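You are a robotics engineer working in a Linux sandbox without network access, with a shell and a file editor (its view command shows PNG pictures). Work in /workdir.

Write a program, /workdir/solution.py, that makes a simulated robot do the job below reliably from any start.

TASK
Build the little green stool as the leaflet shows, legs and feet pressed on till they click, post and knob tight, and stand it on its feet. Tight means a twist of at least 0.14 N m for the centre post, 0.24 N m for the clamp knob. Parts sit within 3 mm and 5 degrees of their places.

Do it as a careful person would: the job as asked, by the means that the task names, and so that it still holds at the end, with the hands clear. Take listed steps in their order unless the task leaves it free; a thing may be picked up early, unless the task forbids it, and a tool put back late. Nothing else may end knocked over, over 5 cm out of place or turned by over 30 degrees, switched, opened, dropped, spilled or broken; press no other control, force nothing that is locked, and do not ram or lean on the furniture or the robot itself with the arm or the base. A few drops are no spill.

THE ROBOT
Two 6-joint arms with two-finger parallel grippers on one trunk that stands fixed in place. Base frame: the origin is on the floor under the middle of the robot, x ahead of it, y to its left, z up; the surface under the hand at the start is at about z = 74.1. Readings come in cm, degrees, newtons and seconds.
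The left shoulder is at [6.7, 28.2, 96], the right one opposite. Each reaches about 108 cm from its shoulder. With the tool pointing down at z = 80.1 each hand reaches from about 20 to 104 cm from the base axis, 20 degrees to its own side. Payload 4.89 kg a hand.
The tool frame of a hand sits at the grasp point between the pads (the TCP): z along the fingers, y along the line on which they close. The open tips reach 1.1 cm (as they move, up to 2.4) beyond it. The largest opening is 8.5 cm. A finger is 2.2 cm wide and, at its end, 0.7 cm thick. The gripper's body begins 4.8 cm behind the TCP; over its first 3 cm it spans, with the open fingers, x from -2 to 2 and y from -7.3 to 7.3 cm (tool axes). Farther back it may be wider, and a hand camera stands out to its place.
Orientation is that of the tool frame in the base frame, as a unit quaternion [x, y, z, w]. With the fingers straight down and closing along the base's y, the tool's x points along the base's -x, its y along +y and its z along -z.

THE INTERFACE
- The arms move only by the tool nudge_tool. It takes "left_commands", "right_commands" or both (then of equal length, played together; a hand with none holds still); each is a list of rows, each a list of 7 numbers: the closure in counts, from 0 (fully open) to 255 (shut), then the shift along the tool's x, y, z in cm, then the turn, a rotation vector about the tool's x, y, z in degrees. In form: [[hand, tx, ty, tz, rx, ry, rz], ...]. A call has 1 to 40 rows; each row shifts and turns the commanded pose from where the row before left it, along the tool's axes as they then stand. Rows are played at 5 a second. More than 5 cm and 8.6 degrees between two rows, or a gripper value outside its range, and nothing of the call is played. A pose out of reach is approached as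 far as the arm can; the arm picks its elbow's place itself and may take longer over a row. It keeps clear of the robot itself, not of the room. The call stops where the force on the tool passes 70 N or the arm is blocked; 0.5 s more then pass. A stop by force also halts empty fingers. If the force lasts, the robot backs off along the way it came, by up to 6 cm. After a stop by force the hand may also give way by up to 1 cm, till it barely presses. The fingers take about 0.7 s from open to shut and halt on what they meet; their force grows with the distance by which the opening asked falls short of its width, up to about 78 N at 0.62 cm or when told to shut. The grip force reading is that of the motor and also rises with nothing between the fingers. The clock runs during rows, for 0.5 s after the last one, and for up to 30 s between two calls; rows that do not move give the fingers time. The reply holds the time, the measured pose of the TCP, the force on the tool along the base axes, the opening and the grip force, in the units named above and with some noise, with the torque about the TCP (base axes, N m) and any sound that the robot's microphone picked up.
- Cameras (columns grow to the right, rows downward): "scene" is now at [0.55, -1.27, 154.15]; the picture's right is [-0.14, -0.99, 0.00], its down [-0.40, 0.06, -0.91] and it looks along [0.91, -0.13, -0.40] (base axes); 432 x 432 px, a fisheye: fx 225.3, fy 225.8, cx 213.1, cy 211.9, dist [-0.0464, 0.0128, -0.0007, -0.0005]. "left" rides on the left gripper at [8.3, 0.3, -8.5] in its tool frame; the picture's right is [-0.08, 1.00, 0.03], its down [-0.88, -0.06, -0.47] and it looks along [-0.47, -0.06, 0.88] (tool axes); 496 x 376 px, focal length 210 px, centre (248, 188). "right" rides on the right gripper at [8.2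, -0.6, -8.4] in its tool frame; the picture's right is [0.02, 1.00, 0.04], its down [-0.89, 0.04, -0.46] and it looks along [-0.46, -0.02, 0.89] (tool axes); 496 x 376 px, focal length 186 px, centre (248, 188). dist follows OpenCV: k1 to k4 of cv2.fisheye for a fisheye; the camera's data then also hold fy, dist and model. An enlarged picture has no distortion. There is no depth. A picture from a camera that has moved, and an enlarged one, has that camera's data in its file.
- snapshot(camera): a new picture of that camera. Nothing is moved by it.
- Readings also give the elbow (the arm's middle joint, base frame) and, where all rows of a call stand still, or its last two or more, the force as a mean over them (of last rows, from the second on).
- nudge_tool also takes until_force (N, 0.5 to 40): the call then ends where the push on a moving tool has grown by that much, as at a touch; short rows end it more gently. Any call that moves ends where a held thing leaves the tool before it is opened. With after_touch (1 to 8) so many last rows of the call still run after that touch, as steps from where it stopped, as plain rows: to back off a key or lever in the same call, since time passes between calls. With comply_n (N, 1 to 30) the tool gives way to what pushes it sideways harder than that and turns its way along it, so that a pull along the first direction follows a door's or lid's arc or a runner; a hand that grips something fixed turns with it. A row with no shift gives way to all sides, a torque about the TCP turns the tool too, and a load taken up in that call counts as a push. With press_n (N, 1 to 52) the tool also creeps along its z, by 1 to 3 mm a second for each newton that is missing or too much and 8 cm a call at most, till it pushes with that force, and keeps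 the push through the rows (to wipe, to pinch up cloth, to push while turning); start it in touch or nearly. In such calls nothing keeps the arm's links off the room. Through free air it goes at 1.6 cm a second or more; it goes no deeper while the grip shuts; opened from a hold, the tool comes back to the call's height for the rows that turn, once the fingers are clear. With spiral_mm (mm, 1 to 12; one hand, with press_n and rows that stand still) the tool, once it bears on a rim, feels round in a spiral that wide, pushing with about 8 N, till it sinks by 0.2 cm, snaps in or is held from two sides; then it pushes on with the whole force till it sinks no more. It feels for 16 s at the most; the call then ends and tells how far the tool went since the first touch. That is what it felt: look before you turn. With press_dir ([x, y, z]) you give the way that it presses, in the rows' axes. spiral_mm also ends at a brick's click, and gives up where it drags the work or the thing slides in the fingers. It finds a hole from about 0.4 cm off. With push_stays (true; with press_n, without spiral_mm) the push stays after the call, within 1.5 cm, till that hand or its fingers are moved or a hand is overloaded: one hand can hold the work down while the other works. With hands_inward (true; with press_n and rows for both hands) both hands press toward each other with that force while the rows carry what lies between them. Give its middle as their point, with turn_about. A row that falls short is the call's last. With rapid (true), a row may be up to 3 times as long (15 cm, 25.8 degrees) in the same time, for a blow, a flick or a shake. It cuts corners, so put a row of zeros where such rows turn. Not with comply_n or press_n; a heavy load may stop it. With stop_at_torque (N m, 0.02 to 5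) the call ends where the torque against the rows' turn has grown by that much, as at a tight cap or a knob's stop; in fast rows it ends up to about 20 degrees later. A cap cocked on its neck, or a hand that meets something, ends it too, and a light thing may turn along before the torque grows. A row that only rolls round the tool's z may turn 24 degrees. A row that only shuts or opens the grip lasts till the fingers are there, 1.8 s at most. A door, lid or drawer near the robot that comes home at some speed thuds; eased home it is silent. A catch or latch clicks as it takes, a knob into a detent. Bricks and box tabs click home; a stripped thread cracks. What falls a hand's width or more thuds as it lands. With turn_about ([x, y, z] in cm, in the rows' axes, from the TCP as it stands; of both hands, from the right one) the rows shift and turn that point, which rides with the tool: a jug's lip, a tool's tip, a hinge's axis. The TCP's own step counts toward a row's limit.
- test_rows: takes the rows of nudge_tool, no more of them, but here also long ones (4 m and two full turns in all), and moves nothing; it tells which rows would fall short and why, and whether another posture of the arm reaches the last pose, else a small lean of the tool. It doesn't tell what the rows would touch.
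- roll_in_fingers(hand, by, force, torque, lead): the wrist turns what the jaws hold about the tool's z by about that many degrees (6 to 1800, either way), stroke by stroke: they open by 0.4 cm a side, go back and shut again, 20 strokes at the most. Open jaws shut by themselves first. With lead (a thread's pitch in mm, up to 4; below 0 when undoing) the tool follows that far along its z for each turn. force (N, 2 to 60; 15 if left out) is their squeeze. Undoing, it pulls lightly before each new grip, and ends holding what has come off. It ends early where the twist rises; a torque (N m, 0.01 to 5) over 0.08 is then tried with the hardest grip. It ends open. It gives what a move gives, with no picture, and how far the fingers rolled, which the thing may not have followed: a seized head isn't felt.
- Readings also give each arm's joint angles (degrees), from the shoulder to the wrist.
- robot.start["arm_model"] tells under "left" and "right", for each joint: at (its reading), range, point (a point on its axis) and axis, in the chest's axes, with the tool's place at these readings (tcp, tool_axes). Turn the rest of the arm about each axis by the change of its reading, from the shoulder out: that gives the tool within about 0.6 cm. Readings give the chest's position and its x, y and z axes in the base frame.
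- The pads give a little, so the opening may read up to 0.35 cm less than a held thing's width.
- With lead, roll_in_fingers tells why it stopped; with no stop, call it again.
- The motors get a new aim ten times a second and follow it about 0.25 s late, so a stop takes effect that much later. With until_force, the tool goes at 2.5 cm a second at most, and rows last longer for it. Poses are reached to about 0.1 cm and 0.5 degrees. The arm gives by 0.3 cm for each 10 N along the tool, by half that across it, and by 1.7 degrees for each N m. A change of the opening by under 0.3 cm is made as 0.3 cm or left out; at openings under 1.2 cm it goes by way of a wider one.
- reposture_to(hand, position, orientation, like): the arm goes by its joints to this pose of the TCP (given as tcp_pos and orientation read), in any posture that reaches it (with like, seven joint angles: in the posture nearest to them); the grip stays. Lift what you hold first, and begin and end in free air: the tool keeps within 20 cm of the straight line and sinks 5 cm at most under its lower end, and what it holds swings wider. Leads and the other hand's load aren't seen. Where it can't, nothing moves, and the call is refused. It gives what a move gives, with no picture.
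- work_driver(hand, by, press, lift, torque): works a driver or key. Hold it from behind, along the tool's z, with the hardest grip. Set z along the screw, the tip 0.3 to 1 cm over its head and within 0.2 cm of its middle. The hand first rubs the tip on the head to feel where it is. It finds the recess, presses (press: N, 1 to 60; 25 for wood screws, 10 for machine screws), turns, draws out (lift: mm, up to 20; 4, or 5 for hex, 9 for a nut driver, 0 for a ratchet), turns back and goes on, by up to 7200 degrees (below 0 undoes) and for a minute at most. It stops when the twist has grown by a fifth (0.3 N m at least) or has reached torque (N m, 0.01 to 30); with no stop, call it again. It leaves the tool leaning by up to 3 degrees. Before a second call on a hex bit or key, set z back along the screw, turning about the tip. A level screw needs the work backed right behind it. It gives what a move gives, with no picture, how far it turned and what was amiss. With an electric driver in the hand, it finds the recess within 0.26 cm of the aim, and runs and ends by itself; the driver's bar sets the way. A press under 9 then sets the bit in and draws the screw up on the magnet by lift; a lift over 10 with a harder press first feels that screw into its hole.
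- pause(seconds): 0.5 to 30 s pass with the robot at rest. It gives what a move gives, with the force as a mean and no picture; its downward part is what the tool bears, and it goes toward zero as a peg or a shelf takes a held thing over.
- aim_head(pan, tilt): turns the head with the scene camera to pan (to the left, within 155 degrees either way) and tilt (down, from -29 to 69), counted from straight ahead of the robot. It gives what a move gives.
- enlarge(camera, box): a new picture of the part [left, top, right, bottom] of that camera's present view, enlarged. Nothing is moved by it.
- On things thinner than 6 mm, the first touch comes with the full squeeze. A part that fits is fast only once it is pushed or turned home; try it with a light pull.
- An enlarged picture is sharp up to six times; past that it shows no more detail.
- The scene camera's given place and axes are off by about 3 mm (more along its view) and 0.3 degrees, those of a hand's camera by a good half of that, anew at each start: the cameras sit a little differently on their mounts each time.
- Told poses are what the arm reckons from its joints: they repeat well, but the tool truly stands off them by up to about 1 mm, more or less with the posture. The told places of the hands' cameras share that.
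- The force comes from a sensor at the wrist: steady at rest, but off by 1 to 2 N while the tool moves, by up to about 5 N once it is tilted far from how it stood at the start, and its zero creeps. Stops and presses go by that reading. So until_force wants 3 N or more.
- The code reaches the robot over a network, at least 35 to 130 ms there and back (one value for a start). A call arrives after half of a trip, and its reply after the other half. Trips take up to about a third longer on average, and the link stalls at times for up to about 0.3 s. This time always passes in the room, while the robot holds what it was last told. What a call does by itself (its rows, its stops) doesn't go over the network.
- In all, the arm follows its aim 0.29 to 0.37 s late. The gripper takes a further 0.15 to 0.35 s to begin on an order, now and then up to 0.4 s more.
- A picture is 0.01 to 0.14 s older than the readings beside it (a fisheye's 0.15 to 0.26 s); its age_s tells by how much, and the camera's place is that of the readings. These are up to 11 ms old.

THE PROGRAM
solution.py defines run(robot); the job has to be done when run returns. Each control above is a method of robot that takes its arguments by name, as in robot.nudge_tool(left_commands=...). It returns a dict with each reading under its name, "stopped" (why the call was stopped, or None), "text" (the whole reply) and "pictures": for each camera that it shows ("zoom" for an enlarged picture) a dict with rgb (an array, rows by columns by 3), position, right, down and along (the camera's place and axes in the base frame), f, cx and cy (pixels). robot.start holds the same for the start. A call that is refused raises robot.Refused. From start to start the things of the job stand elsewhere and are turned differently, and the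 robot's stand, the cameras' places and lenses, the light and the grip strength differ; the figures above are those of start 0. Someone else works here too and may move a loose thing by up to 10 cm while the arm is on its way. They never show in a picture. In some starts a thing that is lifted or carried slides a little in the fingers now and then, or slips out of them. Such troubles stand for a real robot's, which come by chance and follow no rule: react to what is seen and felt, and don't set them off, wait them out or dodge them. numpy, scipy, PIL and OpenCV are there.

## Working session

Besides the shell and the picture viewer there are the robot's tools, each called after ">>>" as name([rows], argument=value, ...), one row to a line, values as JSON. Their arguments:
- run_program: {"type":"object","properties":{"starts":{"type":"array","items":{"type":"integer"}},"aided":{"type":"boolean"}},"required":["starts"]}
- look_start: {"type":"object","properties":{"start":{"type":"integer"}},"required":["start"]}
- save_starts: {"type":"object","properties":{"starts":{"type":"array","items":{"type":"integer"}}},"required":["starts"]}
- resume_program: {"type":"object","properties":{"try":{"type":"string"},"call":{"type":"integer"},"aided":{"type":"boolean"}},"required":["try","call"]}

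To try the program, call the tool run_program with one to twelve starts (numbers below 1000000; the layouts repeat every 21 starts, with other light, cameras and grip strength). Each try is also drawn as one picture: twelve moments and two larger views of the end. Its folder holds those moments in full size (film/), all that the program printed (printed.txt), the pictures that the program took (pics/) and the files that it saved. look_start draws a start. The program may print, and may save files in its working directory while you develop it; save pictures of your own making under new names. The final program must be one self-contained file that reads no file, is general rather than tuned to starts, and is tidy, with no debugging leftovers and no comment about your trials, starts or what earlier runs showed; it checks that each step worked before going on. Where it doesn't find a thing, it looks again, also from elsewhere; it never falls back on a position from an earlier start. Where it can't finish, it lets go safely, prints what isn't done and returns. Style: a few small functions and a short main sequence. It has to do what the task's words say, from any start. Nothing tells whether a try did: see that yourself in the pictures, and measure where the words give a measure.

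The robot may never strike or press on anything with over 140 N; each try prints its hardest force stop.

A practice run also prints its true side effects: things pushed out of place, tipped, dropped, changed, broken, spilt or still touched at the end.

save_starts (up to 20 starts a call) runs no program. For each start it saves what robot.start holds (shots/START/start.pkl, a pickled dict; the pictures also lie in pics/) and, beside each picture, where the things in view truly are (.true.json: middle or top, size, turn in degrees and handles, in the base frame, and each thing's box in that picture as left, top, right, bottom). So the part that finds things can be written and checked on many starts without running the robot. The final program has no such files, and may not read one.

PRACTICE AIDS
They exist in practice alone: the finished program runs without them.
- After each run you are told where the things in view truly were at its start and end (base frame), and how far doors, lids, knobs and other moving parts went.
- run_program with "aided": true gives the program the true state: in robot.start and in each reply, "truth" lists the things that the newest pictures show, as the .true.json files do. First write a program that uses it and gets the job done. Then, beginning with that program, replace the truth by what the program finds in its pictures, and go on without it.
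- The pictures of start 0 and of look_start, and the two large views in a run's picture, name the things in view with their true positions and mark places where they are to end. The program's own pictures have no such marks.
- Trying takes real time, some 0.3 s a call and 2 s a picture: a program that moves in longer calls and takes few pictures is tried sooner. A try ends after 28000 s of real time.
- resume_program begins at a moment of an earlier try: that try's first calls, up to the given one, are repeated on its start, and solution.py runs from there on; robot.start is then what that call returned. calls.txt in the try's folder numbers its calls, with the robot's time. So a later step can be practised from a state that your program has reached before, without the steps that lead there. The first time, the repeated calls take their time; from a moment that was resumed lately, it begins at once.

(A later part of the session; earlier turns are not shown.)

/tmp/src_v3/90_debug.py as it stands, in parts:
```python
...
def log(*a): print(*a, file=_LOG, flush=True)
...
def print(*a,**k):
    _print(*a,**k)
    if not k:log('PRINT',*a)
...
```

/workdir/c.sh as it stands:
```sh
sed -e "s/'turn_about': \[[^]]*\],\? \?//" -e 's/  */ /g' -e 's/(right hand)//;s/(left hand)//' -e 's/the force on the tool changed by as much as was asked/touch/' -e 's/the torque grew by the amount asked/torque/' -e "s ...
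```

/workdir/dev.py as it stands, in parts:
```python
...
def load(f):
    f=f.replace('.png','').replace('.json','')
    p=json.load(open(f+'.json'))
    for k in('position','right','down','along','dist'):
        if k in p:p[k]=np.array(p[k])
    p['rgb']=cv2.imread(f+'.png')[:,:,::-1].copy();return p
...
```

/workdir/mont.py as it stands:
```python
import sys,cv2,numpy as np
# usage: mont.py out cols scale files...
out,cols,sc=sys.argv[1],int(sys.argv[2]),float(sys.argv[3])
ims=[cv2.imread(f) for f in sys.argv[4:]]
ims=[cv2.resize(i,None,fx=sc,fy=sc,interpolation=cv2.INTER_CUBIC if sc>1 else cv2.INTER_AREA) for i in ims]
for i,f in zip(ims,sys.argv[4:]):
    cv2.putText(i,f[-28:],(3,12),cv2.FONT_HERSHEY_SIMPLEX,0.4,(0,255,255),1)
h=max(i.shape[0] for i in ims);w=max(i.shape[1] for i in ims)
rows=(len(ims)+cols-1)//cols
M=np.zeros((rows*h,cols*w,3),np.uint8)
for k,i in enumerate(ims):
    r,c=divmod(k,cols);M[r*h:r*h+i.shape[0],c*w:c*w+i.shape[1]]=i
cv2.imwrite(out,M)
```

```bash
cd /workdir && sed -n 744,800p runs/022_start40/log.txt | sh c.sh 220; sed -n 1426,1440p runs/022_start40/log.txt | sh c.sh 220; grep -n "^5[0-9][0-9]\b" runs/022_start40/calls.txt | sed -n 18,26p | cut -c1-250
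```

```text
== quarter_turn real 1383
 #528 t933 R22 [64.97, -10.3, 83.07] F[2.0, 1.2, -2.0] Mz-0.1 op4.88/0 q7=-146 stops so far: 1, the hardest at 89 N
SEAT seat [79.22 -7.13 75.8 ] ax[-0. -0. 1.] q0.66 ERR[ 0.22 -0.03 -0.1 ] tilt0/0 yaw-0.2
 #531 t936 {until_force: 6} R12 [69.32, -12.57, 80.54] F[1.6, 1.5, -2.2] Mz-0.1 op4.88/0 q7=-150 stops so far: 1, the hardest at 89 N
 #532 t938 R1 [69.31, -12.56, 80.55] F[1.1, 1.2, -2.0] Mz-0.09 op3.12/40 q7=-150 stops so far: 1, the hardest at 89 N
 #533 t945 R30 [78.68, -8.84, 91.87] F[-1.3, -1.0, -6.6] Mz-0.16 op3.12/40 q7=-127 stops so far: 1, the hardest at 89 N
 #534 t948 {until_force: 7} R14 [78.67, -8.74, 89.72] F[-0.8, -0.9, -5.9] Mz-0.15 op3.12/40 q7=-127 stops so far: 1, the hardest at 89 N stopped in row 14 : touch
 #535 t950 R1 [78.65, -8.74, 89.76] F[-1.1, -1.2, 0.4] Mz-0.16 op4.95/0 q7=-127 stops so far: 1, the hardest at 89 N
 #536 t951 R4 [80.42, -11.07, 93.88] F[-1.3, -0.9, 0.2] Mz-0.17 op4.95/0 q7=-129 stops so far: 1, the hardest at 89 N
 #537 t955 R18 [48.06, -33.08, 120.07] F[0.1, 0.1, 0.0] Mz0.0 op4.95/0 q7=-6 stops so far: 1, the hardest at 89 N
 #540 t959 L14 [82.04, 18.7, 108.04] F[-1.1, 3.4, -1.7] Mz-0.07 op8.5/0 q7=-74 R14 [82.02, -29.27, 108.02] F[1.7, 0.9, -1.1] Mz-0.08 op8.5/0 q7=-82 stops so far: 1, the hardest at 89 N
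SURVEY table 74.01 scale 1.030 
 seat [81.86 1.22 83.32] ax[ 0.6 -0.79 -0.1 ] q0.60 ERR[-0.34 0.32 0.02] tilt96/96 yaw-0.6
== quarter_turn real 1447
 #543 t962 L13 [47.92, 33.07, 119.81] F[0.0, 0.8, 0.1] Mz0.0 op8.5/0 q7=-6 stops so far: 1, the hardest at 89 N
 #544 t965 R10 [76.7, -6.48, 94.52] F[1.6, 0.9, -0.4] Mz-0.04 op4.84/0 q7=-104 stops so far: 1, the hardest at 89 N
SEAT seat [81.94 1.29 83.32] ax[ 0.6 -0.8 -0.11] q0.57 ERR[-0.26 0.39 0.02] tilt96/96 yaw-1.0
 #547 t968 {until_force: 6} R10 [78.06, -7.96, 90.02] F[1.7, 0.7, -0.9] Mz-0.04 op4.84/0 q7=-106 stops so far: 1, the hardest at 89 N
 #548 t970 R1 [78.06, -7.96, 90.04] F[1.4, 0.7, -0.9] Mz0.01 op3.16/40 q7=-106 stops so far: 1, the hardest at 89 N
 #549 t974 R20 [79.25, -12.86, 89.97] F[-2.9, -1.3, -5.4] Mz0.1 op3.24/38 q7=-111 stops so far: 2, the hardest at 89 N stopped in row 20 : the force on the tool passed its limit at 83 N (the readings are from after the s
PRINT Mishap: the right hand did not get to its place.
== free_hands real 1476
== set_down real 1476
 #550 t981 R27 [72.7, -15.15, 93.02] F[1.2, 0.5, -7.6] Mz0.01 op3.08/39 q7=-158 stops so far: 2, the hardest at 89 N
 #551 t983 {until_force: 7} R17 [72.7, -15.17, 91.42] F[1.3, 1.0, -5.7] Mz0.0 op3.08/39 q7=-158 stops so far: 2, the hardest at 89 N stopped in row 11 : touch
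 #552 t985 R1 [72.75, -15.17, 91.46] F[1.0, 0.6, -1.2] Mz0.01 op4.91/0 q7=-158 heard: thud stops so far: 2, the hardest at 89 N
 #553 t986 R4 [70.17, -14.74, 95.74] F[1.2, 0.5, -1.1] Mz0.01 op4.91/0 q7=-157 stops so far: 2, the hardest at 89 N
 #554 t990 R18 [48.07, -33.0, 120.01] F[0.4, 0.1, -0.9] Mz0.01 op4.91/0 q7=-6 stops so far: 2, the hardest at 89 N
 #557 t994 L14 [81.99, 18.81, 107.98] F[-0.8, 3.1, -1.2] Mz-0.06 op8.5/0 q7=-75 R14 [81.95, -29.26, 107.88] F[1.8, 0.7, -1.1] Mz-0.07 op8.5/0 q7=-82 stops so far: 2, the hardest at 89 N
SURVEY table 74.01 scale 1.030 
 seat [81.94 -7.14 75.84] ax[0. 0. 1.] q0.81 ERR[-0.16 -0.04 -0.06] tilt0/0 yaw-0.2
== quarter_turn real 1526
 #560 t1000 L13 [47.99, 32.84, 120.08] F[0.3, 0.8, -0.1] Mz0.01 op8.5/0 q7=-6 stops so far: 2, the hardest at 89 N
 #561 t1004 R20 [69.23, -14.01, 83.08] F[1.1, 1.0, -1.8] Mz-0.03 op4.8/0 q7=-164 stops so far: 2, the hardest at 89 N
SEAT seat [82.29 -7.18 75.84] ax[0. 0. 1.] q0.64 ERR[ 0.19 -0.08 -0.06] tilt0/0 yaw0.1
 #564 t1008 {until_force: 6} R11 [73.9, -14.7, 80.62] F[0.9, 0.8, -1.9] Mz0.03 op4.8/0 q7=-165 stops so far: 2, the hardest at 89 N
 #565 t1010 R1 [73.87, -14.76, 80.63] F[0.9, 0.8, -2.1] Mz0.01 op3.12/40 q7=-165 stops so far: 2, the hardest at 89 N
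 #566 t1016 R31 [77.5, -7.48, 91.91] F[-1.8, -1.6, -6.4] Mz-0.2 op3.12/40 q7=-108 stops so far: 2, the hardest at 89 N
 #567 t1020 {until_force: 7} R14 [77.62, -7.44, 89.71] F[-1.4, -1.1, -4.2] Mz-0.13 op3.12/39 q7=-108 stops so far: 2, the hardest at 89 N stopped in row 14 : touch
 #568 t1021 R1 [77.63, -7.4, 89.73] F[-1.5, -1.3, 0.2] Mz-0.17 op4.95/0 q7=-108 stops so far: 2, the hardest at 89 N
 #569 t1023 R4 [78.67, -10.16, 93.77] F[-1.5, -0.7, -0.2] Mz-0.16 op4.95/0 q7=-111 stops so far: 2, the hardest at 89 N
 #570 t1027 R17 [48.03, -32.88, 120.14] F[0.5, 0.5, -0.2] Mz0.01 op4.95/0 q7=-6 stops so far: 2, the hardest at 89 N
== quarter_turn real 3344
 #1041 t2033 L13 [47.97, 33.04, 119.81] F[1.0, 0.5, -0.2] Mz-0.01 op8.5/0 q7=-6 stops so far: 16, the hardest at 89 N
 #1042 t2036 R10 [76.75, -4.57, 94.6] F[2.3, 1.2, -0.8] Mz-0.1 op4.84/0 q7=-83 stops so far: 16, the hardest at 89 N
SEAT seat [84.02 1.45 83.34] ax[ 0.28 -0.95 -0.11] q0.48 ERR[-0.18 0.55 0.04] tilt97/96 yaw-0.4
 #1045 t2038 {until_force: 6} R10 [77.12, -5.8, 90.11] F[2.5, 1.0, -0.2] Mz-0.12 op4.84/0 q7=-82 stops so far: 16, the hardest at 89 N
 #1046 t2040 R1 [77.14, -5.8, 90.11] F[2.3, 1.1, 0.0] Mz-0.11 op3.12/40 q7=-82 stops so far: 16, the hardest at 89 N
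 #1047 t2045 R23 [81.05, -13.78, 86.21] F[-0.6, -4.1, 1.9] Mz-0.37 op3.12/40 q7=-129 stops so far: 16, the hardest at 89 N
 #1048 t2048 {until_force: 7} R16 [80.98, -13.55, 84.51] F[-1.2, -2.2, -1.2] Mz-0.36 op3.12/40 q7=-130 stops so far: 16, the hardest at 89 N stopped in row 11 : touch
 #1049 t2050 R1 [80.98, -13.55, 84.52] F[-1.7, -2.2, 0.4] Mz-0.32 op4.95/0 q7=-130 stops so far: 16, the hardest at 89 N
 #1050 t2051 R4 [82.41, -17.65, 87.02] F[-1.7, -1.6, -0.3] Mz-0.29 op4.95/0 q7=-133 stops so far: 16, the hardest at 89 N
 #1051 t2056 R20 [47.89, -32.7, 119.99] F[1.0, 0.2, -0.1] Mz-0.02 op4.95/0 q7=-5 stops so far: 16, the hardest at 89 N
517:517 913.0 s nudge_tool
518:518 914.2 s nudge_tool
519:519 915.5 s nudge_tool
520:520 917.1 s nudge_tool
521:521 918.3 s nudge_tool
522:522 920.5 s nudge_tool
523:523 922.3 s nudge_tool
524:524 923.8 s nudge_tool
525:525 924.8 s nudge_tool
```

```bash
cd /workdir && grep -B6 -m1 "passed its limit" runs/022_start40/log.txt | sh c.sh 220; grep "passed its limit" runs/022_start40/log.txt | sh c.sh 200 | sed 's/stops so far.*N stopped//' | cut -c1-170; for s in 13 15 16 17 18; do grep -A12 "== quarter" runs/022_start$s/log.txt | grep -A1 "R1 \|L1 " | grep "op[23]" | sh c.sh 110; echo; done; ls runs/022_start40/film; ls runs/022_start40/v054*
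```

```text
 #518 t914 R1 [87.67, -2.0, 91.34] F[-0.8, -0.1, 0.6] Mz-0.03 op5.23/0 q7=-69
== push_top real 1353
 #519 t916 R3 [87.88, -0.69, 93.96] F[-0.9, -0.7, -0.1] Mz-0.06 op5.23/0 q7=-68
 #520 t917 R1 [87.89, -0.7, 93.99] F[-0.8, -1.0, -0.3] Mz-0.05 op0.0/32 q7=-68
 #521 t918 {until_force: 5.0} R7 [87.91, -0.69, 93.8] F[-0.9, -0.9, 0.9] Mz-0.02 op0.0/32 q7=-68 stopped in row 3 : touch
 #522 t920 {press_n: 52} R8 [87.91, -0.36, 93.64] F[-4.0, 6.0, 50.5] Mz-0.16 op0.0/30 q7=-68
 #523 t922 R4 [88.07, -0.52, 92.64] F[-0.4, -2.0, 2.5] Mz-0.03 op0.0/32 q7=-68 heard: snap stops so far: 1, the hardest at 89 N stopped in row 4 : the force on the tool passed its limit at 89 N (the readings are from aft
 #523 t922 R4 [88.07, -0.52, 92.64] F[-0.4, -2.0, 2.5] Mz-0.03 op0.0/32 q7=-68 heard: snap  in row 4 : the force on the tool passed its limit at 89 N (the r
 #549 t974 R20 [79.25, -12.86, 89.97] F[-2.9, -1.3, -5.4] Mz0.1 op3.24/38 q7=-111  in row 20 : the force on the tool passed its limit at 83 N (the readings 
 #582 t1047 R23 [82.12, -13.92, 89.25] F[-3.4, -3.6, 1.9] Mz-0.34 op3.2/39 q7=-131  in row 23 : the force on the tool passed its limit at 74 N (the readings
 #615 t1118 R23 [81.18, -13.42, 89.26] F[-4.3, -2.8, 3.0] Mz-0.23 op3.2/39 q7=-124  in row 23 : the force on the tool passed its limit at 74 N (the readings
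 #648 t1189 R23 [81.16, -13.36, 89.24] F[-3.6, -3.0, 2.4] Mz-0.35 op3.2/40 q7=-123  in row 23 : the force on the tool passed its limit at 72 N (the readings
 #681 t1260 R23 [81.16, -13.24, 89.25] F[-4.4, -2.6, 3.0] Mz-0.24 op3.2/40 q7=-124  in row 23 : the force on the tool passed its limit at 75 N (the readings
 #715 t1332 R23 [80.91, -14.2, 89.24] F[-0.8, -2.5, 0.2] Mz-0.24 op3.2/40 q7=-124  in row 23 : the force on the tool passed its limit at 74 N (the readings 
 #749 t1405 R23 [81.01, -14.26, 89.24] F[-1.9, -3.1, 0.5] Mz-0.22 op3.2/40 q7=-123  in row 23 : the force on the tool passed its limit at 71 N (the readings
 #782 t1478 R23 [81.3, -13.56, 89.23] F[-2.1, -2.7, 0.9] Mz-0.29 op3.2/40 q7=-125  in row 23 : the force on the tool passed its limit at 75 N (the readings 
 #815 t1549 R23 [81.4, -13.62, 89.25] F[-3.0, -3.3, 1.7] Mz-0.34 op3.2/40 q7=-125  in row 23 : the force on the tool passed its limit at 71 N (the readings
 #849 t1621 R23 [81.03, -13.27, 89.2] F[-3.5, -3.4, 2.1] Mz-0.29 op3.2/39 q7=-123  in row 23 : the force on the tool passed its limit at 74 N (the readings
 #882 t1693 R23 [80.99, -14.12, 89.24] F[-3.1, -2.9, 1.2] Mz-0.31 op3.2/39 q7=-123  in row 23 : the force on the tool passed its limit at 74 N (the reading
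 #915 t1763 R23 [81.23, -13.49, 89.23] F[-3.4, -2.8, 2.2] Mz-0.24 op3.2/39 q7=-124  in row 23 : the force on the tool passed its limit at 74 N (the reading
 #948 t1835 R23 [81.28, -13.57, 89.23] F[-1.9, -1.7, 0.7] Mz-0.05 op3.2/40 q7=-124  in row 23 : the force on the tool passed its limit at 73 N (the reading
 #981 t1906 R23 [81.99, -13.74, 88.92] F[-4.3, -1.3, 4.6] Mz-0.21 op3.47/38 q7=-130  in row 23 : the force on the tool passed its limit at 70 N (the readin
 #1014 t1975 R20 [81.28, -14.44, 89.92] F[-2.8, -1.4, 4.4] Mz-0.08 op3.24/39 q7=-122  in row 20 : the force on the tool passed its limit at 78 N (the readi
 #514 t972 L1 [67.8, 4.01, 79.76] F[-2.8, -4.6, -1.3] Mz0.44 op3.1/52 q7=-160
 #515 t978 L29 [72.41, 3.7, 90.97] F[-1.7, 0.5, -6.4] Mz0.1 op3.1/51 q7=-138
 #530 t1004 L1 [71.66, 3.22, 89.1] F[-0.4, -3.0, 0.3] Mz0.02 op3.1/52 q7=-119
 #531 t1009 L20 [74.0, 8.0, 84.98] F[-2.9, 0.8, -7.7] Mz0.33 op3.1/52 q7=-130

 #528 t972 R1 [66.74, -24.24, 80.11] F[1.9, -0.1, 2.3] Mz0.22 op3.0/30 q7=49
 #529 t978 R27 [73.65, -19.06, 91.13] F[-1.9, -1.2, -5.7] Mz0.17 op3.0/30 q7=102
 #544 t1007 R1 [74.01, -19.75, 89.48] F[1.4, -0.6, 0.8] Mz-0.12 op3.07/29 q7=78
 #545 t1012 R23 [72.65, -10.89, 89.19] F[-3.4, -2.0, -4.5] Mz0.23 op2.97/26 q7=122 stops so far: 1, the hardes
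 #561 t1048 R1 [62.22, -18.72, 80.13] F[-3.6, -2.4, -1.5] Mz0.33 op3.0/29 q7=-160 stops so far: 1, the hardest
 #562 t1054 R30 [75.69, -21.57, 91.19] F[1.3, 0.5, -3.1] Mz0.12 op3.0/30 q7=-144 stops so far: 1, the hardest 
 #577 t1080 R1 [74.85, -20.9, 89.34] F[-1.3, -0.4, -0.4] Mz0.08 op3.04/30 q7=-126 stops so far: 1, the hardest
 #578 t1084 R19 [76.01, -25.49, 85.91] F[2.4, -7.3, 13.4] Mz0.23 op3.27/24 q7=-137 stops so far: 1, the hardes

 #508 t945 L1 [67.13, -0.44, 79.67] F[-0.5, 0.5, 0.7] Mz-0.02 op2.96/62 q7=-164
 #509 t952 L30 [73.53, -5.08, 90.58] F[0.5, 1.1, -4.5] Mz0.01 op2.96/62 q7=-110
 #524 t981 L1 [72.83, -5.93, 88.88] F[0.6, 0.6, 2.5] Mz-0.02 op2.96/62 q7=-90
 #525 t986 L19 [73.06, -1.6, 84.75] F[1.3, 1.0, -5.9] Mz-0.17 op2.96/61 q7=-82

 #470 t851 R1 [72.07, -32.6, 81.32] F[1.4, 0.5, 0.4] Mz0.11 op3.02/70 q7=39
 #471 t858 R27 [72.65, -25.39, 92.54] F[-0.1, -0.4, -4.4] Mz0.0 op3.02/70 q7=94
 #486 t884 R1 [72.93, -26.35, 90.77] F[1.0, 0.7, 1.0] Mz-0.24 op3.13/70 q7=68
 #487 t889 R22 [72.08, -17.95, 86.59] F[-0.6, -1.1, -3.6] Mz0.13 op3.1/69 q7=115

 #580 t1074 L1 [71.1, 0.93, 81.39] F[2.3, -0.4, 1.7] Mz-0.07 op3.07/31 q7=-164
 #581 t1081 L30 [75.94, -4.38, 92.65] F[0.7, -1.8, -6.2] Mz-0.07 op3.07/31 q7=-107
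 #596 t1107 L1 [75.38, -5.32, 90.9] F[0.5, -1.2, 1.7] Mz0.06 op3.07/31 q7=-86
 #597 t1112 L20 [75.22, -0.79, 86.67] F[0.8, -0.1, -5.5] Mz-0.05 op3.07/31 q7=-77

00_0s.png
01_54s.png
02_110s.png
03_186s.png
04_313s.png
05_487s.png
06_753s.png
07_928s.png
08_1150s.png
09_1421s.png
10_1751s.png
11_2063s.png
runs/022_start40/v0542_survey.jpg
runs/022_start40/v0546_seat.jpg
```

```bash
cd /workdir && python - <<'E'
import glob,re
for f in sorted(glob.glob('runs/0*/log.txt')):
    L=open(f).read().split('\n')
    for i,l in enumerate(L):
        if 'slipped' in l or 'left the tool' in l:
            st=[x for x in L[:i] if x.startswith('==')][-1:]
            k=[j for j in range(i) if L[j].startswith('==')][-1:]
            t=[x for x in L[:i] if re.match(r' +#\d+ t',x)][-1].split()[:2]
            print(f[5:-8],t,st[0].split(' real')[0] if st else '',i-k[0] if k else '',l[-45:])
E
```

```text
019_start5 ['#81', 't139'] == line_up 2  7 (right hand): the held thing left the tool
020_start14 ['#136', 't262'] == line_up 1 Mishap: the leg slipped out of the left hand.
020_start27 ['#491', 't884'] == pick foot 12 w 1 (left hand): the held thing left the tool
020_start28 ['#239', 't438'] == hand_over 10 ishap: the leg slipped out of the right hand.
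020_start39 ['#406', 't805'] == pick foot 12  1 (right hand): the held thing left the tool
020_start39 ['#423', 't833'] == pick foot 12  1 (right hand): the held thing left the tool
020_start39 ['#424', 't835'] == pick foot 13  4 (right hand): the held thing left the tool
020_start39 ['#454', 't877'] == pick foot 11  1 (right hand): the held thing left the tool
020_start39 ['#483', 't920'] == pick foot 11  1 (right hand): the held thing left the tool
020_start40 ['#111', 't198'] == line_up 1 shap: the post slipped out of the right hand.
020_start5 ['#425', 't811'] == pick foot 11  1 (right hand): the held thing left the tool
020_start5 ['#426', 't813'] == pick foot 12 shap: the foot slipped out of the right hand.
020_start5 ['#473', 't882'] == pick foot 11  1 (right hand): the held thing left the tool
022_start14 ['#283', 't521'] == line_up 1 hap: the brace slipped out of the right hand.
022_start15 ['#241', 't454'] == pick leg 13 Mishap: the leg slipped out of the left hand.
022_start17 ['#374', 't707'] == pick foot 12  3 (right hand): the held thing left the tool
022_start17 ['#449', 't816'] == pick foot 11  1 (right hand): the held thing left the tool
022_start45 ['#166', 't324'] == line_up 12 Mishap: the leg slipped out of the left hand.
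```

```bash
cd /workdir && for r in 022_start17 020_start39 020_start5; do grep -B1 -A3 "left the tool" runs/$r/log.txt | sh c.sh 150; echo; done; for r in 13 16 18 15 40; do grep -A14 "== pick foot" runs/022_start$r/log.txt | grep " [LR][15] " | grep -o "op[0-3][0-9.]*/[0-9]*" | tr '\n' ' '; echo; done
```

```text
 #374 t707 R1 [67.94, -58.94, 78.29] F[0.1, 0.9, 0.9] Mz-0.02 op2.63/48 q7=93
 #375 t708 R5 [67.98, -58.93, 80.27] F[-0.2, 0.2, -0.5] Mz-0.05 op2.99/19 q7=93 stopped in row 3 : the held thing left the tool
PRINT Mishap: the right hand did not get to its place.
== free_hands real 985
 #376 t713 R19 [70.03, -56.31, 112.03] F[-1.3, 0.1, -0.2] Mz0.08 op3.1/9 q7=-107
--
 #449 t816 {until_force: 5} R10 [77.07, -48.82, 78.23] F[-0.7, 0.6, 0.6] Mz-0.04 op5.15/0 q7=83
 #450 t819 R1 [77.05, -48.83, 78.27] F[0.0, 0.9, 0.3] Mz-0.02 op3.24/16 q7=83 stopped in row 1 : the held thing left the tool
 #451 t820 R5 [77.01, -48.82, 82.24] F[-0.5, 0.8, -0.6] Mz-0.04 op3.1/11 q7=83

 #406 t805 {until_force: 5} R10 [66.68, -47.82, 78.01] F[1.1, -0.8, -0.6] Mz-0.01 op5.12/0 q7=-18
 #407 t808 R1 [66.7, -47.81, 78.0] F[1.1, -0.5, -0.5] Mz0.0 op2.84/0 q7=-18 stopped in row 1 : the held thing left the tool
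PRINT Mishap: the right hand missed the foot.
== free_hands real 1220
 #408 t809 R1 [66.7, -47.81, 78.0] F[0.7, -0.6, -0.1] Mz0.0 op4.64/0 q7=-18
--
 #423 t833 {until_force: 5} R10 [65.44, -39.0, 78.22] F[0.7, -1.5, -0.5] Mz0.01 op5.12/0 q7=-10
 #424 t835 R1 [65.43, -39.0, 78.17] F[1.2, -1.5, -0.9] Mz0.01 op3.0/20 q7=-10 stopped in row 1 : the held thing left the tool
 #425 t836 R5 [65.37, -38.98, 81.23] F[0.8, -1.2, -0.8] Mz-0.01 op3.04/8 q7=-10 stopped in row 4 : the held thing left the tool
LOAD foot [ 65.48 -38.98 78.07] ax[-0.19 -0.01 0.98] q0.67 ERR[-0.02 0.02 -0.23] tilt11/0 held [-0.25 -0.03 4.27] [ 0.17 -0. -0.99]
--
 #454 t877 {until_force: 5} R10 [66.73, -47.73, 78.15] F[1.4, -1.7, -0.5] Mz0.0 op5.16/0 q7=42
 #455 t880 R1 [66.74, -47.71, 78.1] F[2.0, -1.1, -0.5] Mz0.0 op3.04/7 q7=42 stopped in row 1 : the held thing left the tool
 #456 t881 R5 [66.73, -47.72, 82.06] F[1.5, -1.0, -0.9] Mz-0.01 op3.0/7 q7=42
--
 #483 t920 {until_force: 5} R10 [67.85, -26.77, 78.02] F[0.7, -1.3, -1.2] Mz-0.01 op5.16/0 q7=1
 #484 t922 R1 [67.83, -26.77, 78.01] F[0.5, -1.4, -0.3] Mz0.0 op3.04/8 q7=1 stopped in row 1 : the held thing left the tool
 #485 t924 R5 [67.83, -26.77, 81.99] F[1.8, -1.8, -1.1] Mz-0.01 op3.04/7 q7=1

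 #425 t811 {until_force: 5} R10 [71.58, -40.51, 77.42] F[0.5, 0.6, 0.2] Mz0.02 op5.21/0 q7=-131
 #426 t813 R1 [71.56, -40.46, 77.35] F[0.7, 1.1, 0.8] Mz0.04 op3.09/11 q7=-131 stopped in row 1 : the held thing left the tool
PRINT Mishap: the foot slipped out of the right hand.
== free_hands real 1242
 #428 t816 R1 [71.56, -40.45, 81.39] F[0.3, 0.7, 0.2] Mz0.0 op4.6/0 q7=-131
--
 #473 t882 {until_force: 5} R10 [72.89, -33.31, 77.43] F[-0.1, 0.6, 0.4] Mz0.0 op5.21/0 q7=36
 #474 t884 R1 [72.94, -33.32, 77.43] F[1.6, 0.1, 1.1] Mz-0.01 op3.09/14 q7=36 stopped in row 1 : the held thing left the tool
 #475 t885 R5 [72.9, -33.3, 81.47] F[0.5, 0.4, -0.6] Mz-0.03 op2.88/14 q7=36

op3.02/7 op3.02/7 op3.1/6 op3.1/6 op3.02/8 op3.02/8 op3.1/6 op3.1/6 
op2.93/6 op2.93/7 op2.93/6 op2.93/6 op2.93/7 op2.93/6 op2.89/7 op2.89/7 
op3.16/7 op3.16/6 op3.16/5 op3.16/6 op2.91/0 op3.19/6 op3.19/6 op3.16/7 op3.16/6 
op2.77/0 op3.04/8 op3.04/8 op3.04/8 op3.07/8 op3.04/7 op3.04/6 op3.07/7 op3.07/6 
op3.16/5 op3.16/6 op3.16/5 op3.16/6 op3.12/7 op3.08/6 op3.08/7 op3.08/7 
```

```bash
cd /workdir && for f in runs/0*/log.txt; do n=$(grep -c "== pick foot" $f); [ $n -gt 0 ] && { echo -n "$f $(grep -o 'op0.0/[0-9]*' $f | tail -1): "; grep -A14 "== pick foot" $f | grep " [LR][15] " | grep -o "op[0-3][0-9.]*/[0-9]*" | tr '\n' ' '; echo; }; done; ls runs/022_start17/state*; grep -n "== mount foot" -A1 runs/022_start17/log.txt | head; ls runs/022_start40/state* | tr '\n' ' ' | sed 's/runs.022_start40.state//g'
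```

```text
runs/019_start0/log.txt : op2.09/78 op2.03/78 op2.03/78 op2.03/78 op2.03/78 op2.09/71 
runs/019_start1/log.txt : op1.92/86 op1.92/95 op1.92/95 op1.92/95 op1.92/95 op1.92/95 
runs/020_start27/log.txt op0.0/49: op3.0/7 op3.0/7 op2.95/7 op2.95/6 op3.27/5 op2.95/7 op3.05/7 op3.0/6 
runs/020_start28/log.txt op0.0/73: op2.89/7 op2.89/7 op2.85/7 op2.85/7 op2.85/8 op2.85/7 op2.85/7 op2.85/7 
runs/020_start30/log.txt op0.0/27: op3.03/5 op3.03/5 op3.03/5 op3.03/5 op3.03/5 op3.03/5 op3.03/6 op3.03/6 
runs/020_start39/log.txt op0.0/60: op2.84/0 op3.0/20 op3.04/8 op3.04/7 op3.0/7 op3.04/8 op3.04/7 op3.04/8 op3.04/9 
runs/020_start40/log.txt op0.0/32: op3.12/6 op3.08/7 op3.12/6 op3.12/6 op3.12/5 op3.12/6 op3.12/6 op3.12/7 op3.08/7 op3.08/7 op3.12/6 op3.12/6 op3.12/7 op3.12/7 op3.08/7 op3.08/7 op3.16/6 op3.16/6 op3.12/6 op3.12/6 op3.08/8 op3.08/7 op3.16/6 op3.16/6 op3.12/6 op3.12/7 op3.12/6 op3.12/7 op3.12/6 op3.12/6 op3.08/6 op3.08/6 op3.16/5 op3.16/5 op3.08/7 op3.08/7 op3.16/6 op3.16/6 op3.12/7 op3.12/8 op3.12/8 op3.08/7 op3.12/7 op3.12/7 op3.16/6 op3.16/6 op3.08/6 op3.08/6 op3.16/6 op3.16/5 op3.08/6 op3.08/6 op3.12/6 op3.12/6 op3.12/7 op3.12/7 op3.16/5 op3.16/5 op3.12/7 op3.12/7 op3.16/5 op3.16/6 op3.12/6 op3.12/7 op3.16/6 op3.16/6 op3.12/6 op3.08/6 op3.08/7 op3.08/7 op3.16/6 op3.16/6 op3.12/6 op3.12/6 op3.08/8 op3.08/7 op3.12/5 op3.12/6 op3.12/7 op3.12/7 
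runs/020_start5/log.txt op0.0/52: op3.09/11 op2.79/17 op2.79/17 op3.09/14 op2.88/14 op2.92/10 op2.92/10 op2.79/16 op2.79/16 
runs/022_start13/log.txt op0.0/41: op3.02/7 op3.02/7 op3.1/6 op3.1/6 op3.02/8 op3.02/8 op3.1/6 op3.1/6 
runs/022_start15/log.txt op0.0/24: op2.77/0 op3.04/8 op3.04/8 op3.04/8 op3.07/8 op3.04/7 op3.04/6 op3.07/7 op3.07/6 
runs/022_start16/log.txt op0.0/46: op2.93/6 op2.93/7 op2.93/6 op2.93/6 op2.93/7 op2.93/6 op2.89/7 op2.89/7 
runs/022_start17/log.txt : op2.63/48 op2.99/19 op2.92/17 op2.92/17 op3.1/10 op3.1/10 op3.24/16 op3.1/11 
runs/022_start18/log.txt op0.0/25: op3.16/7 op3.16/6 op3.16/5 op3.16/6 op2.91/0 op3.19/6 op3.19/6 op3.16/7 op3.16/6 
runs/022_start40/log.txt op0.0/32: op3.16/5 op3.16/6 op3.16/5 op3.16/6 op3.12/7 op3.08/6 op3.08/7 op3.08/7 
runs/022_start17/state0004.pkl
runs/022_start17/state0039.pkl
runs/022_start17/state0096.pkl
runs/022_start17/state0122.pkl
runs/022_start17/state0159.pkl
runs/022_start17/state0196.pkl
runs/022_start17/state0232.pkl
runs/022_start17/state0269.pkl
runs/022_start17/state0292.pkl
runs/022_start17/state0321.pkl
runs/022_start17/state0366.pkl
runs/022_start17/state0396.pkl
runs/022_start17/state0419.pkl
runs/022_start17/state0442.pkl
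runs/022_start17/state0465.pkl
runs/022_start17/state0480.pkl
runs/022_start17/state0496.pkl
runs/022_start17/state0497.pkl
488:== mount foot real 968
489-== pick foot real 968
--
515:== mount foot real 1002
516-  #382 enlarge right
--
536:== mount foot real 1055
537-== pick foot real 1055
--
569:== mount foot real 1120
0004.pkl 0038.pkl 0111.pkl 0133.pkl 0157.pkl 0180.pkl 0245.pkl 0287.pkl 0310.pkl 0355.pkl 0408.pkl 0438.pkl 0467.pkl 0496.pkl 0527.pkl 0542.pkl 0559.pkl 0575.pkl 0592.pkl 0608.pkl 0625.pkl 0641.pkl 0658.pkl 0674.pkl 0692.pkl 0708.pkl 0726.pkl 0742.pkl 0759.pkl 0775.pkl 0792.pkl 0808.pkl 0826.pkl 0842.pkl 0859.pkl 0875.pkl 0892.pkl 0908.pkl 0925.pkl 0941.pkl 0958.pkl 0974.pkl 0991.pkl 1007.pkl 1024.pkl 1040.pkl 1056.pkl 1057.pkl 
```

```bash
cd /workdir && ls runs/022_start13/v*seat* | head -8; python mont.py /tmp/m.png 1 1.2 $(ls runs/022_start13/v*seat* | sed -n 5p) $(ls runs/022_start16/v*seat* | sed -n 4p)
```

```text
runs/022_start13/v0084_seat.jpg
runs/022_start13/v0150_seat.jpg
runs/022_start13/v0187_seat.jpg
runs/022_start13/v0227_seat.jpg
runs/022_start13/v0283_seat.jpg
runs/022_start13/v0308_seat.jpg
runs/022_start13/v0338_seat.jpg
runs/022_start13/v0420_seat.jpg
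```

View /tmp/m.png

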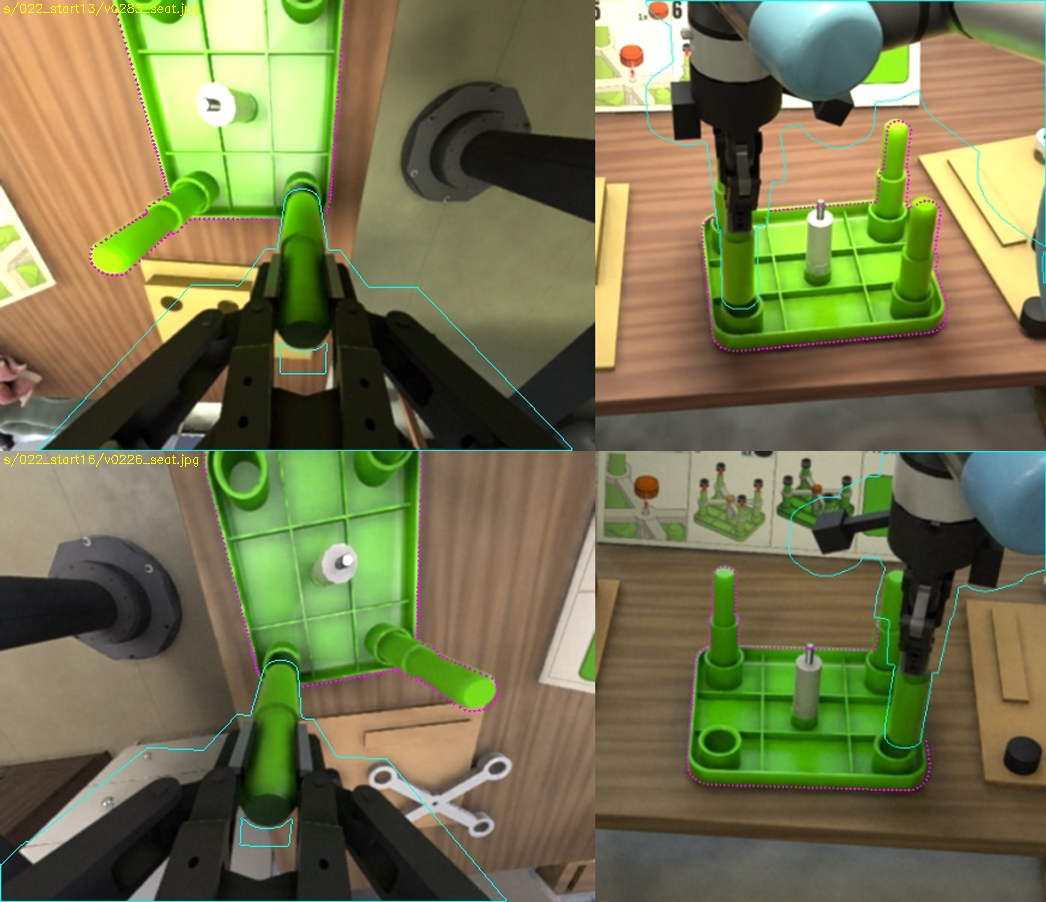

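```bash
cd /workdir && cat ed.py && cat t12.py | head -60 && python - <<'E'
import json,glob
f=sorted(glob.glob('shots/1/*.true.json')+glob.glob('shots/1/*/*.true.json'))[0]
d=json.load(open(f));th=d['things'] if isinstance(d,dict) else d
for t in th[:4]:print(t)
E
```

```text
def sub(f,a,b):
    import glob;f=glob.glob('/workdir/src/%s*'%f)[0];s=open(f).read();assert s.count(a)==1,(f,s.count(a),a);open(f,'w').write(s.replace(a,b))
def cut(f,a,b,new):
    import glob;f=glob.glob('/workdir/src/%s*'%f)[0];s=open(f).read();assert s.count(a)==1,(f,s.count(a),a);i=s.index(a);j=s.index(b,i) if b else len(s);open(f,'w').write(s[:i]+new+s[j:])
from vt import *
import pickle
W=pickle.load(open('/tmp/W.pkl','rb'))
class Rb:start={}
g=Rig(Rb)
def put(a,T):g.state[a.name+'_tcp_pos']=T[:3,3];g.state[a.name+'_orientation']=Rotation.from_matrix(T[:3,:3]).as_quat()
def far(s):return max(np.linalg.norm(s.point([*k,0])[:2]-g.right.base[:2]) for k in SOCKETS)
ims=[]
for r in RUNS:
    if sys.argv[1:] and r[-2:] not in sys.argv[1:]:continue
    t0=time.time();known=[Part(*p) for p in W[r][0]];out=r[-2:];marks=[]
    im=np.zeros((*GRID.shape[:2],3));im[...,0]=footprint(known[2].bodies())*90;im[...,2]=footprint([b for p in known[1:] if p.kind!='table' for b in p.solids()])*120+footprint([b for p in known[5:] for b in p.solids()])*120
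    for a in g.arms:put(a,a.rest)
    for k in STEPS:
        for at in STEPS[k]:
            seat=known[0]
            if len(seat.fitted)<2 and far(seat)>86:
                _,arm,T,_=choose_grasp(g.arms,[seat],known,[]);put(arm,T);arm.held=gripped(seat,T);T2=choose_spot(arm,arm.held,T,known[1:]);put(arm,arm.rest)
                known[0]=seat=arm.held.carried(T2);arm.held=None;out+=f' >{far(seat):.0f}'
            places=[seat.place(a) for a in seat.vacant(k)]
            try:
                p,arm,T,w=choose_grasp(g.arms,[p for p in known if p.kind==k],known,places);known.remove(p);h=gripped(p,T);c=Obstacles(known).arm_cost(arm,[moved(T,.9*Z),backed(T,4),backed(T,7.5)],w)
                mode='' if can_fit(arm,h,places) else 'h' if second_grasps(h) else 'SET'
                if mode=='h' and len(marks)<2:
                    put(arm,T);M=choose_meeting(arm,second_grasps(h)[0],seat,known[1:]);put(arm,arm.rest);marks.append(h.carried(M).middle)
                if k!='foot':out+=f" {k[0]}:{arm.name[0].upper()}{mode}"+(f"<{angle(T[:3,2],-Z):.0f}" if angle(T[:3,2],-Z)>8 else '')+(f"!{c:.1f}" if c>1.5 else '')+(f"w{w:.1f}" if w>6 else '')
            except Failed as e:out+=f" {k[0]}:NONE({e})"
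            seat.fitted+=((k,at),)
    out+=' %.0fs'%(time.time()-t0);t0=time.time();im[...,1]=footprint(seat.solids())*70
    for q in range(2):
        try:arm,poses=choose_quarter_turn(g.arms,seat,known[1:])
        except Failed as e:out+=' FLIPNONE';break
        c=Obstacles(known[1:]).arm_cost(arm,poses,5)
        seat=settled(seat.carried(poses[-1]@inverse(poses[0])),known[2].middle[2]);out+=f" F{arm.name[0]} {arm.posture(poses[0])[0][1:].round()}{arm.posture(poses[-1])[0][1:].round()} c{c:.1f} up{seat.axis[2]:.2f}"
        cv2.drawContours(im,cv2.findContours(footprint([np.vstack(seat.solids())]).astype('u1'),cv2.RETR_LIST,1)[0],-1,[(0,255,255),(255,255,255)][q],1)
    for m in marks:cv2.circle(im,tuple(np.int32((m[:2]-GRID[0,0])*3)),4,(255,255,0),-1)
    ims.append(im.astype('u1').transpose(1,0,2)[::-1,::-1][20:].copy())
    print(' '.join(out.split()),'%.0fs'%(time.time()-t0),flush=True)
cv2.imwrite('/tmp/m.png',tile(ims,4))
{'name': 'stool seat', 'centre': [82.2, -6.9, 76.0], 'size': [23.0, 18.0, 3.6], 'yaw': -79.0, 'tilt': 0, 'foot_top_z': [74.2, 77.8], 'box': [97, 214, 198, 277]}
{'name': 'cross brace', 'centre': [92.9, -42.0, 75.9], 'size': [21.0, 16.0, 1.1], 'yaw': 1.0, 'tilt': 6, 'foot_top_z': [74.1, 77.6], 'box': [0, 245, 82, 299]}
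{'name': 'centre post', 'centre': [81.3, 10.5, 76.2], 'size': [2.6, 2.6, 8.9], 'yaw': -88.0, 'tilt': 90, 'foot_top_z': [74.8, 77.7], 'box': [206, 231, 218, 260]}
{'name': 'stool leg', 'centre': [71.1, 25.8, 76.5], 'size': [3.1, 3.1, 14.4], 'yaw': -47.0, 'tilt': 90, 'foot_top_z': [74.9, 78.1], 'box': [249, 195, 293, 239]}
```

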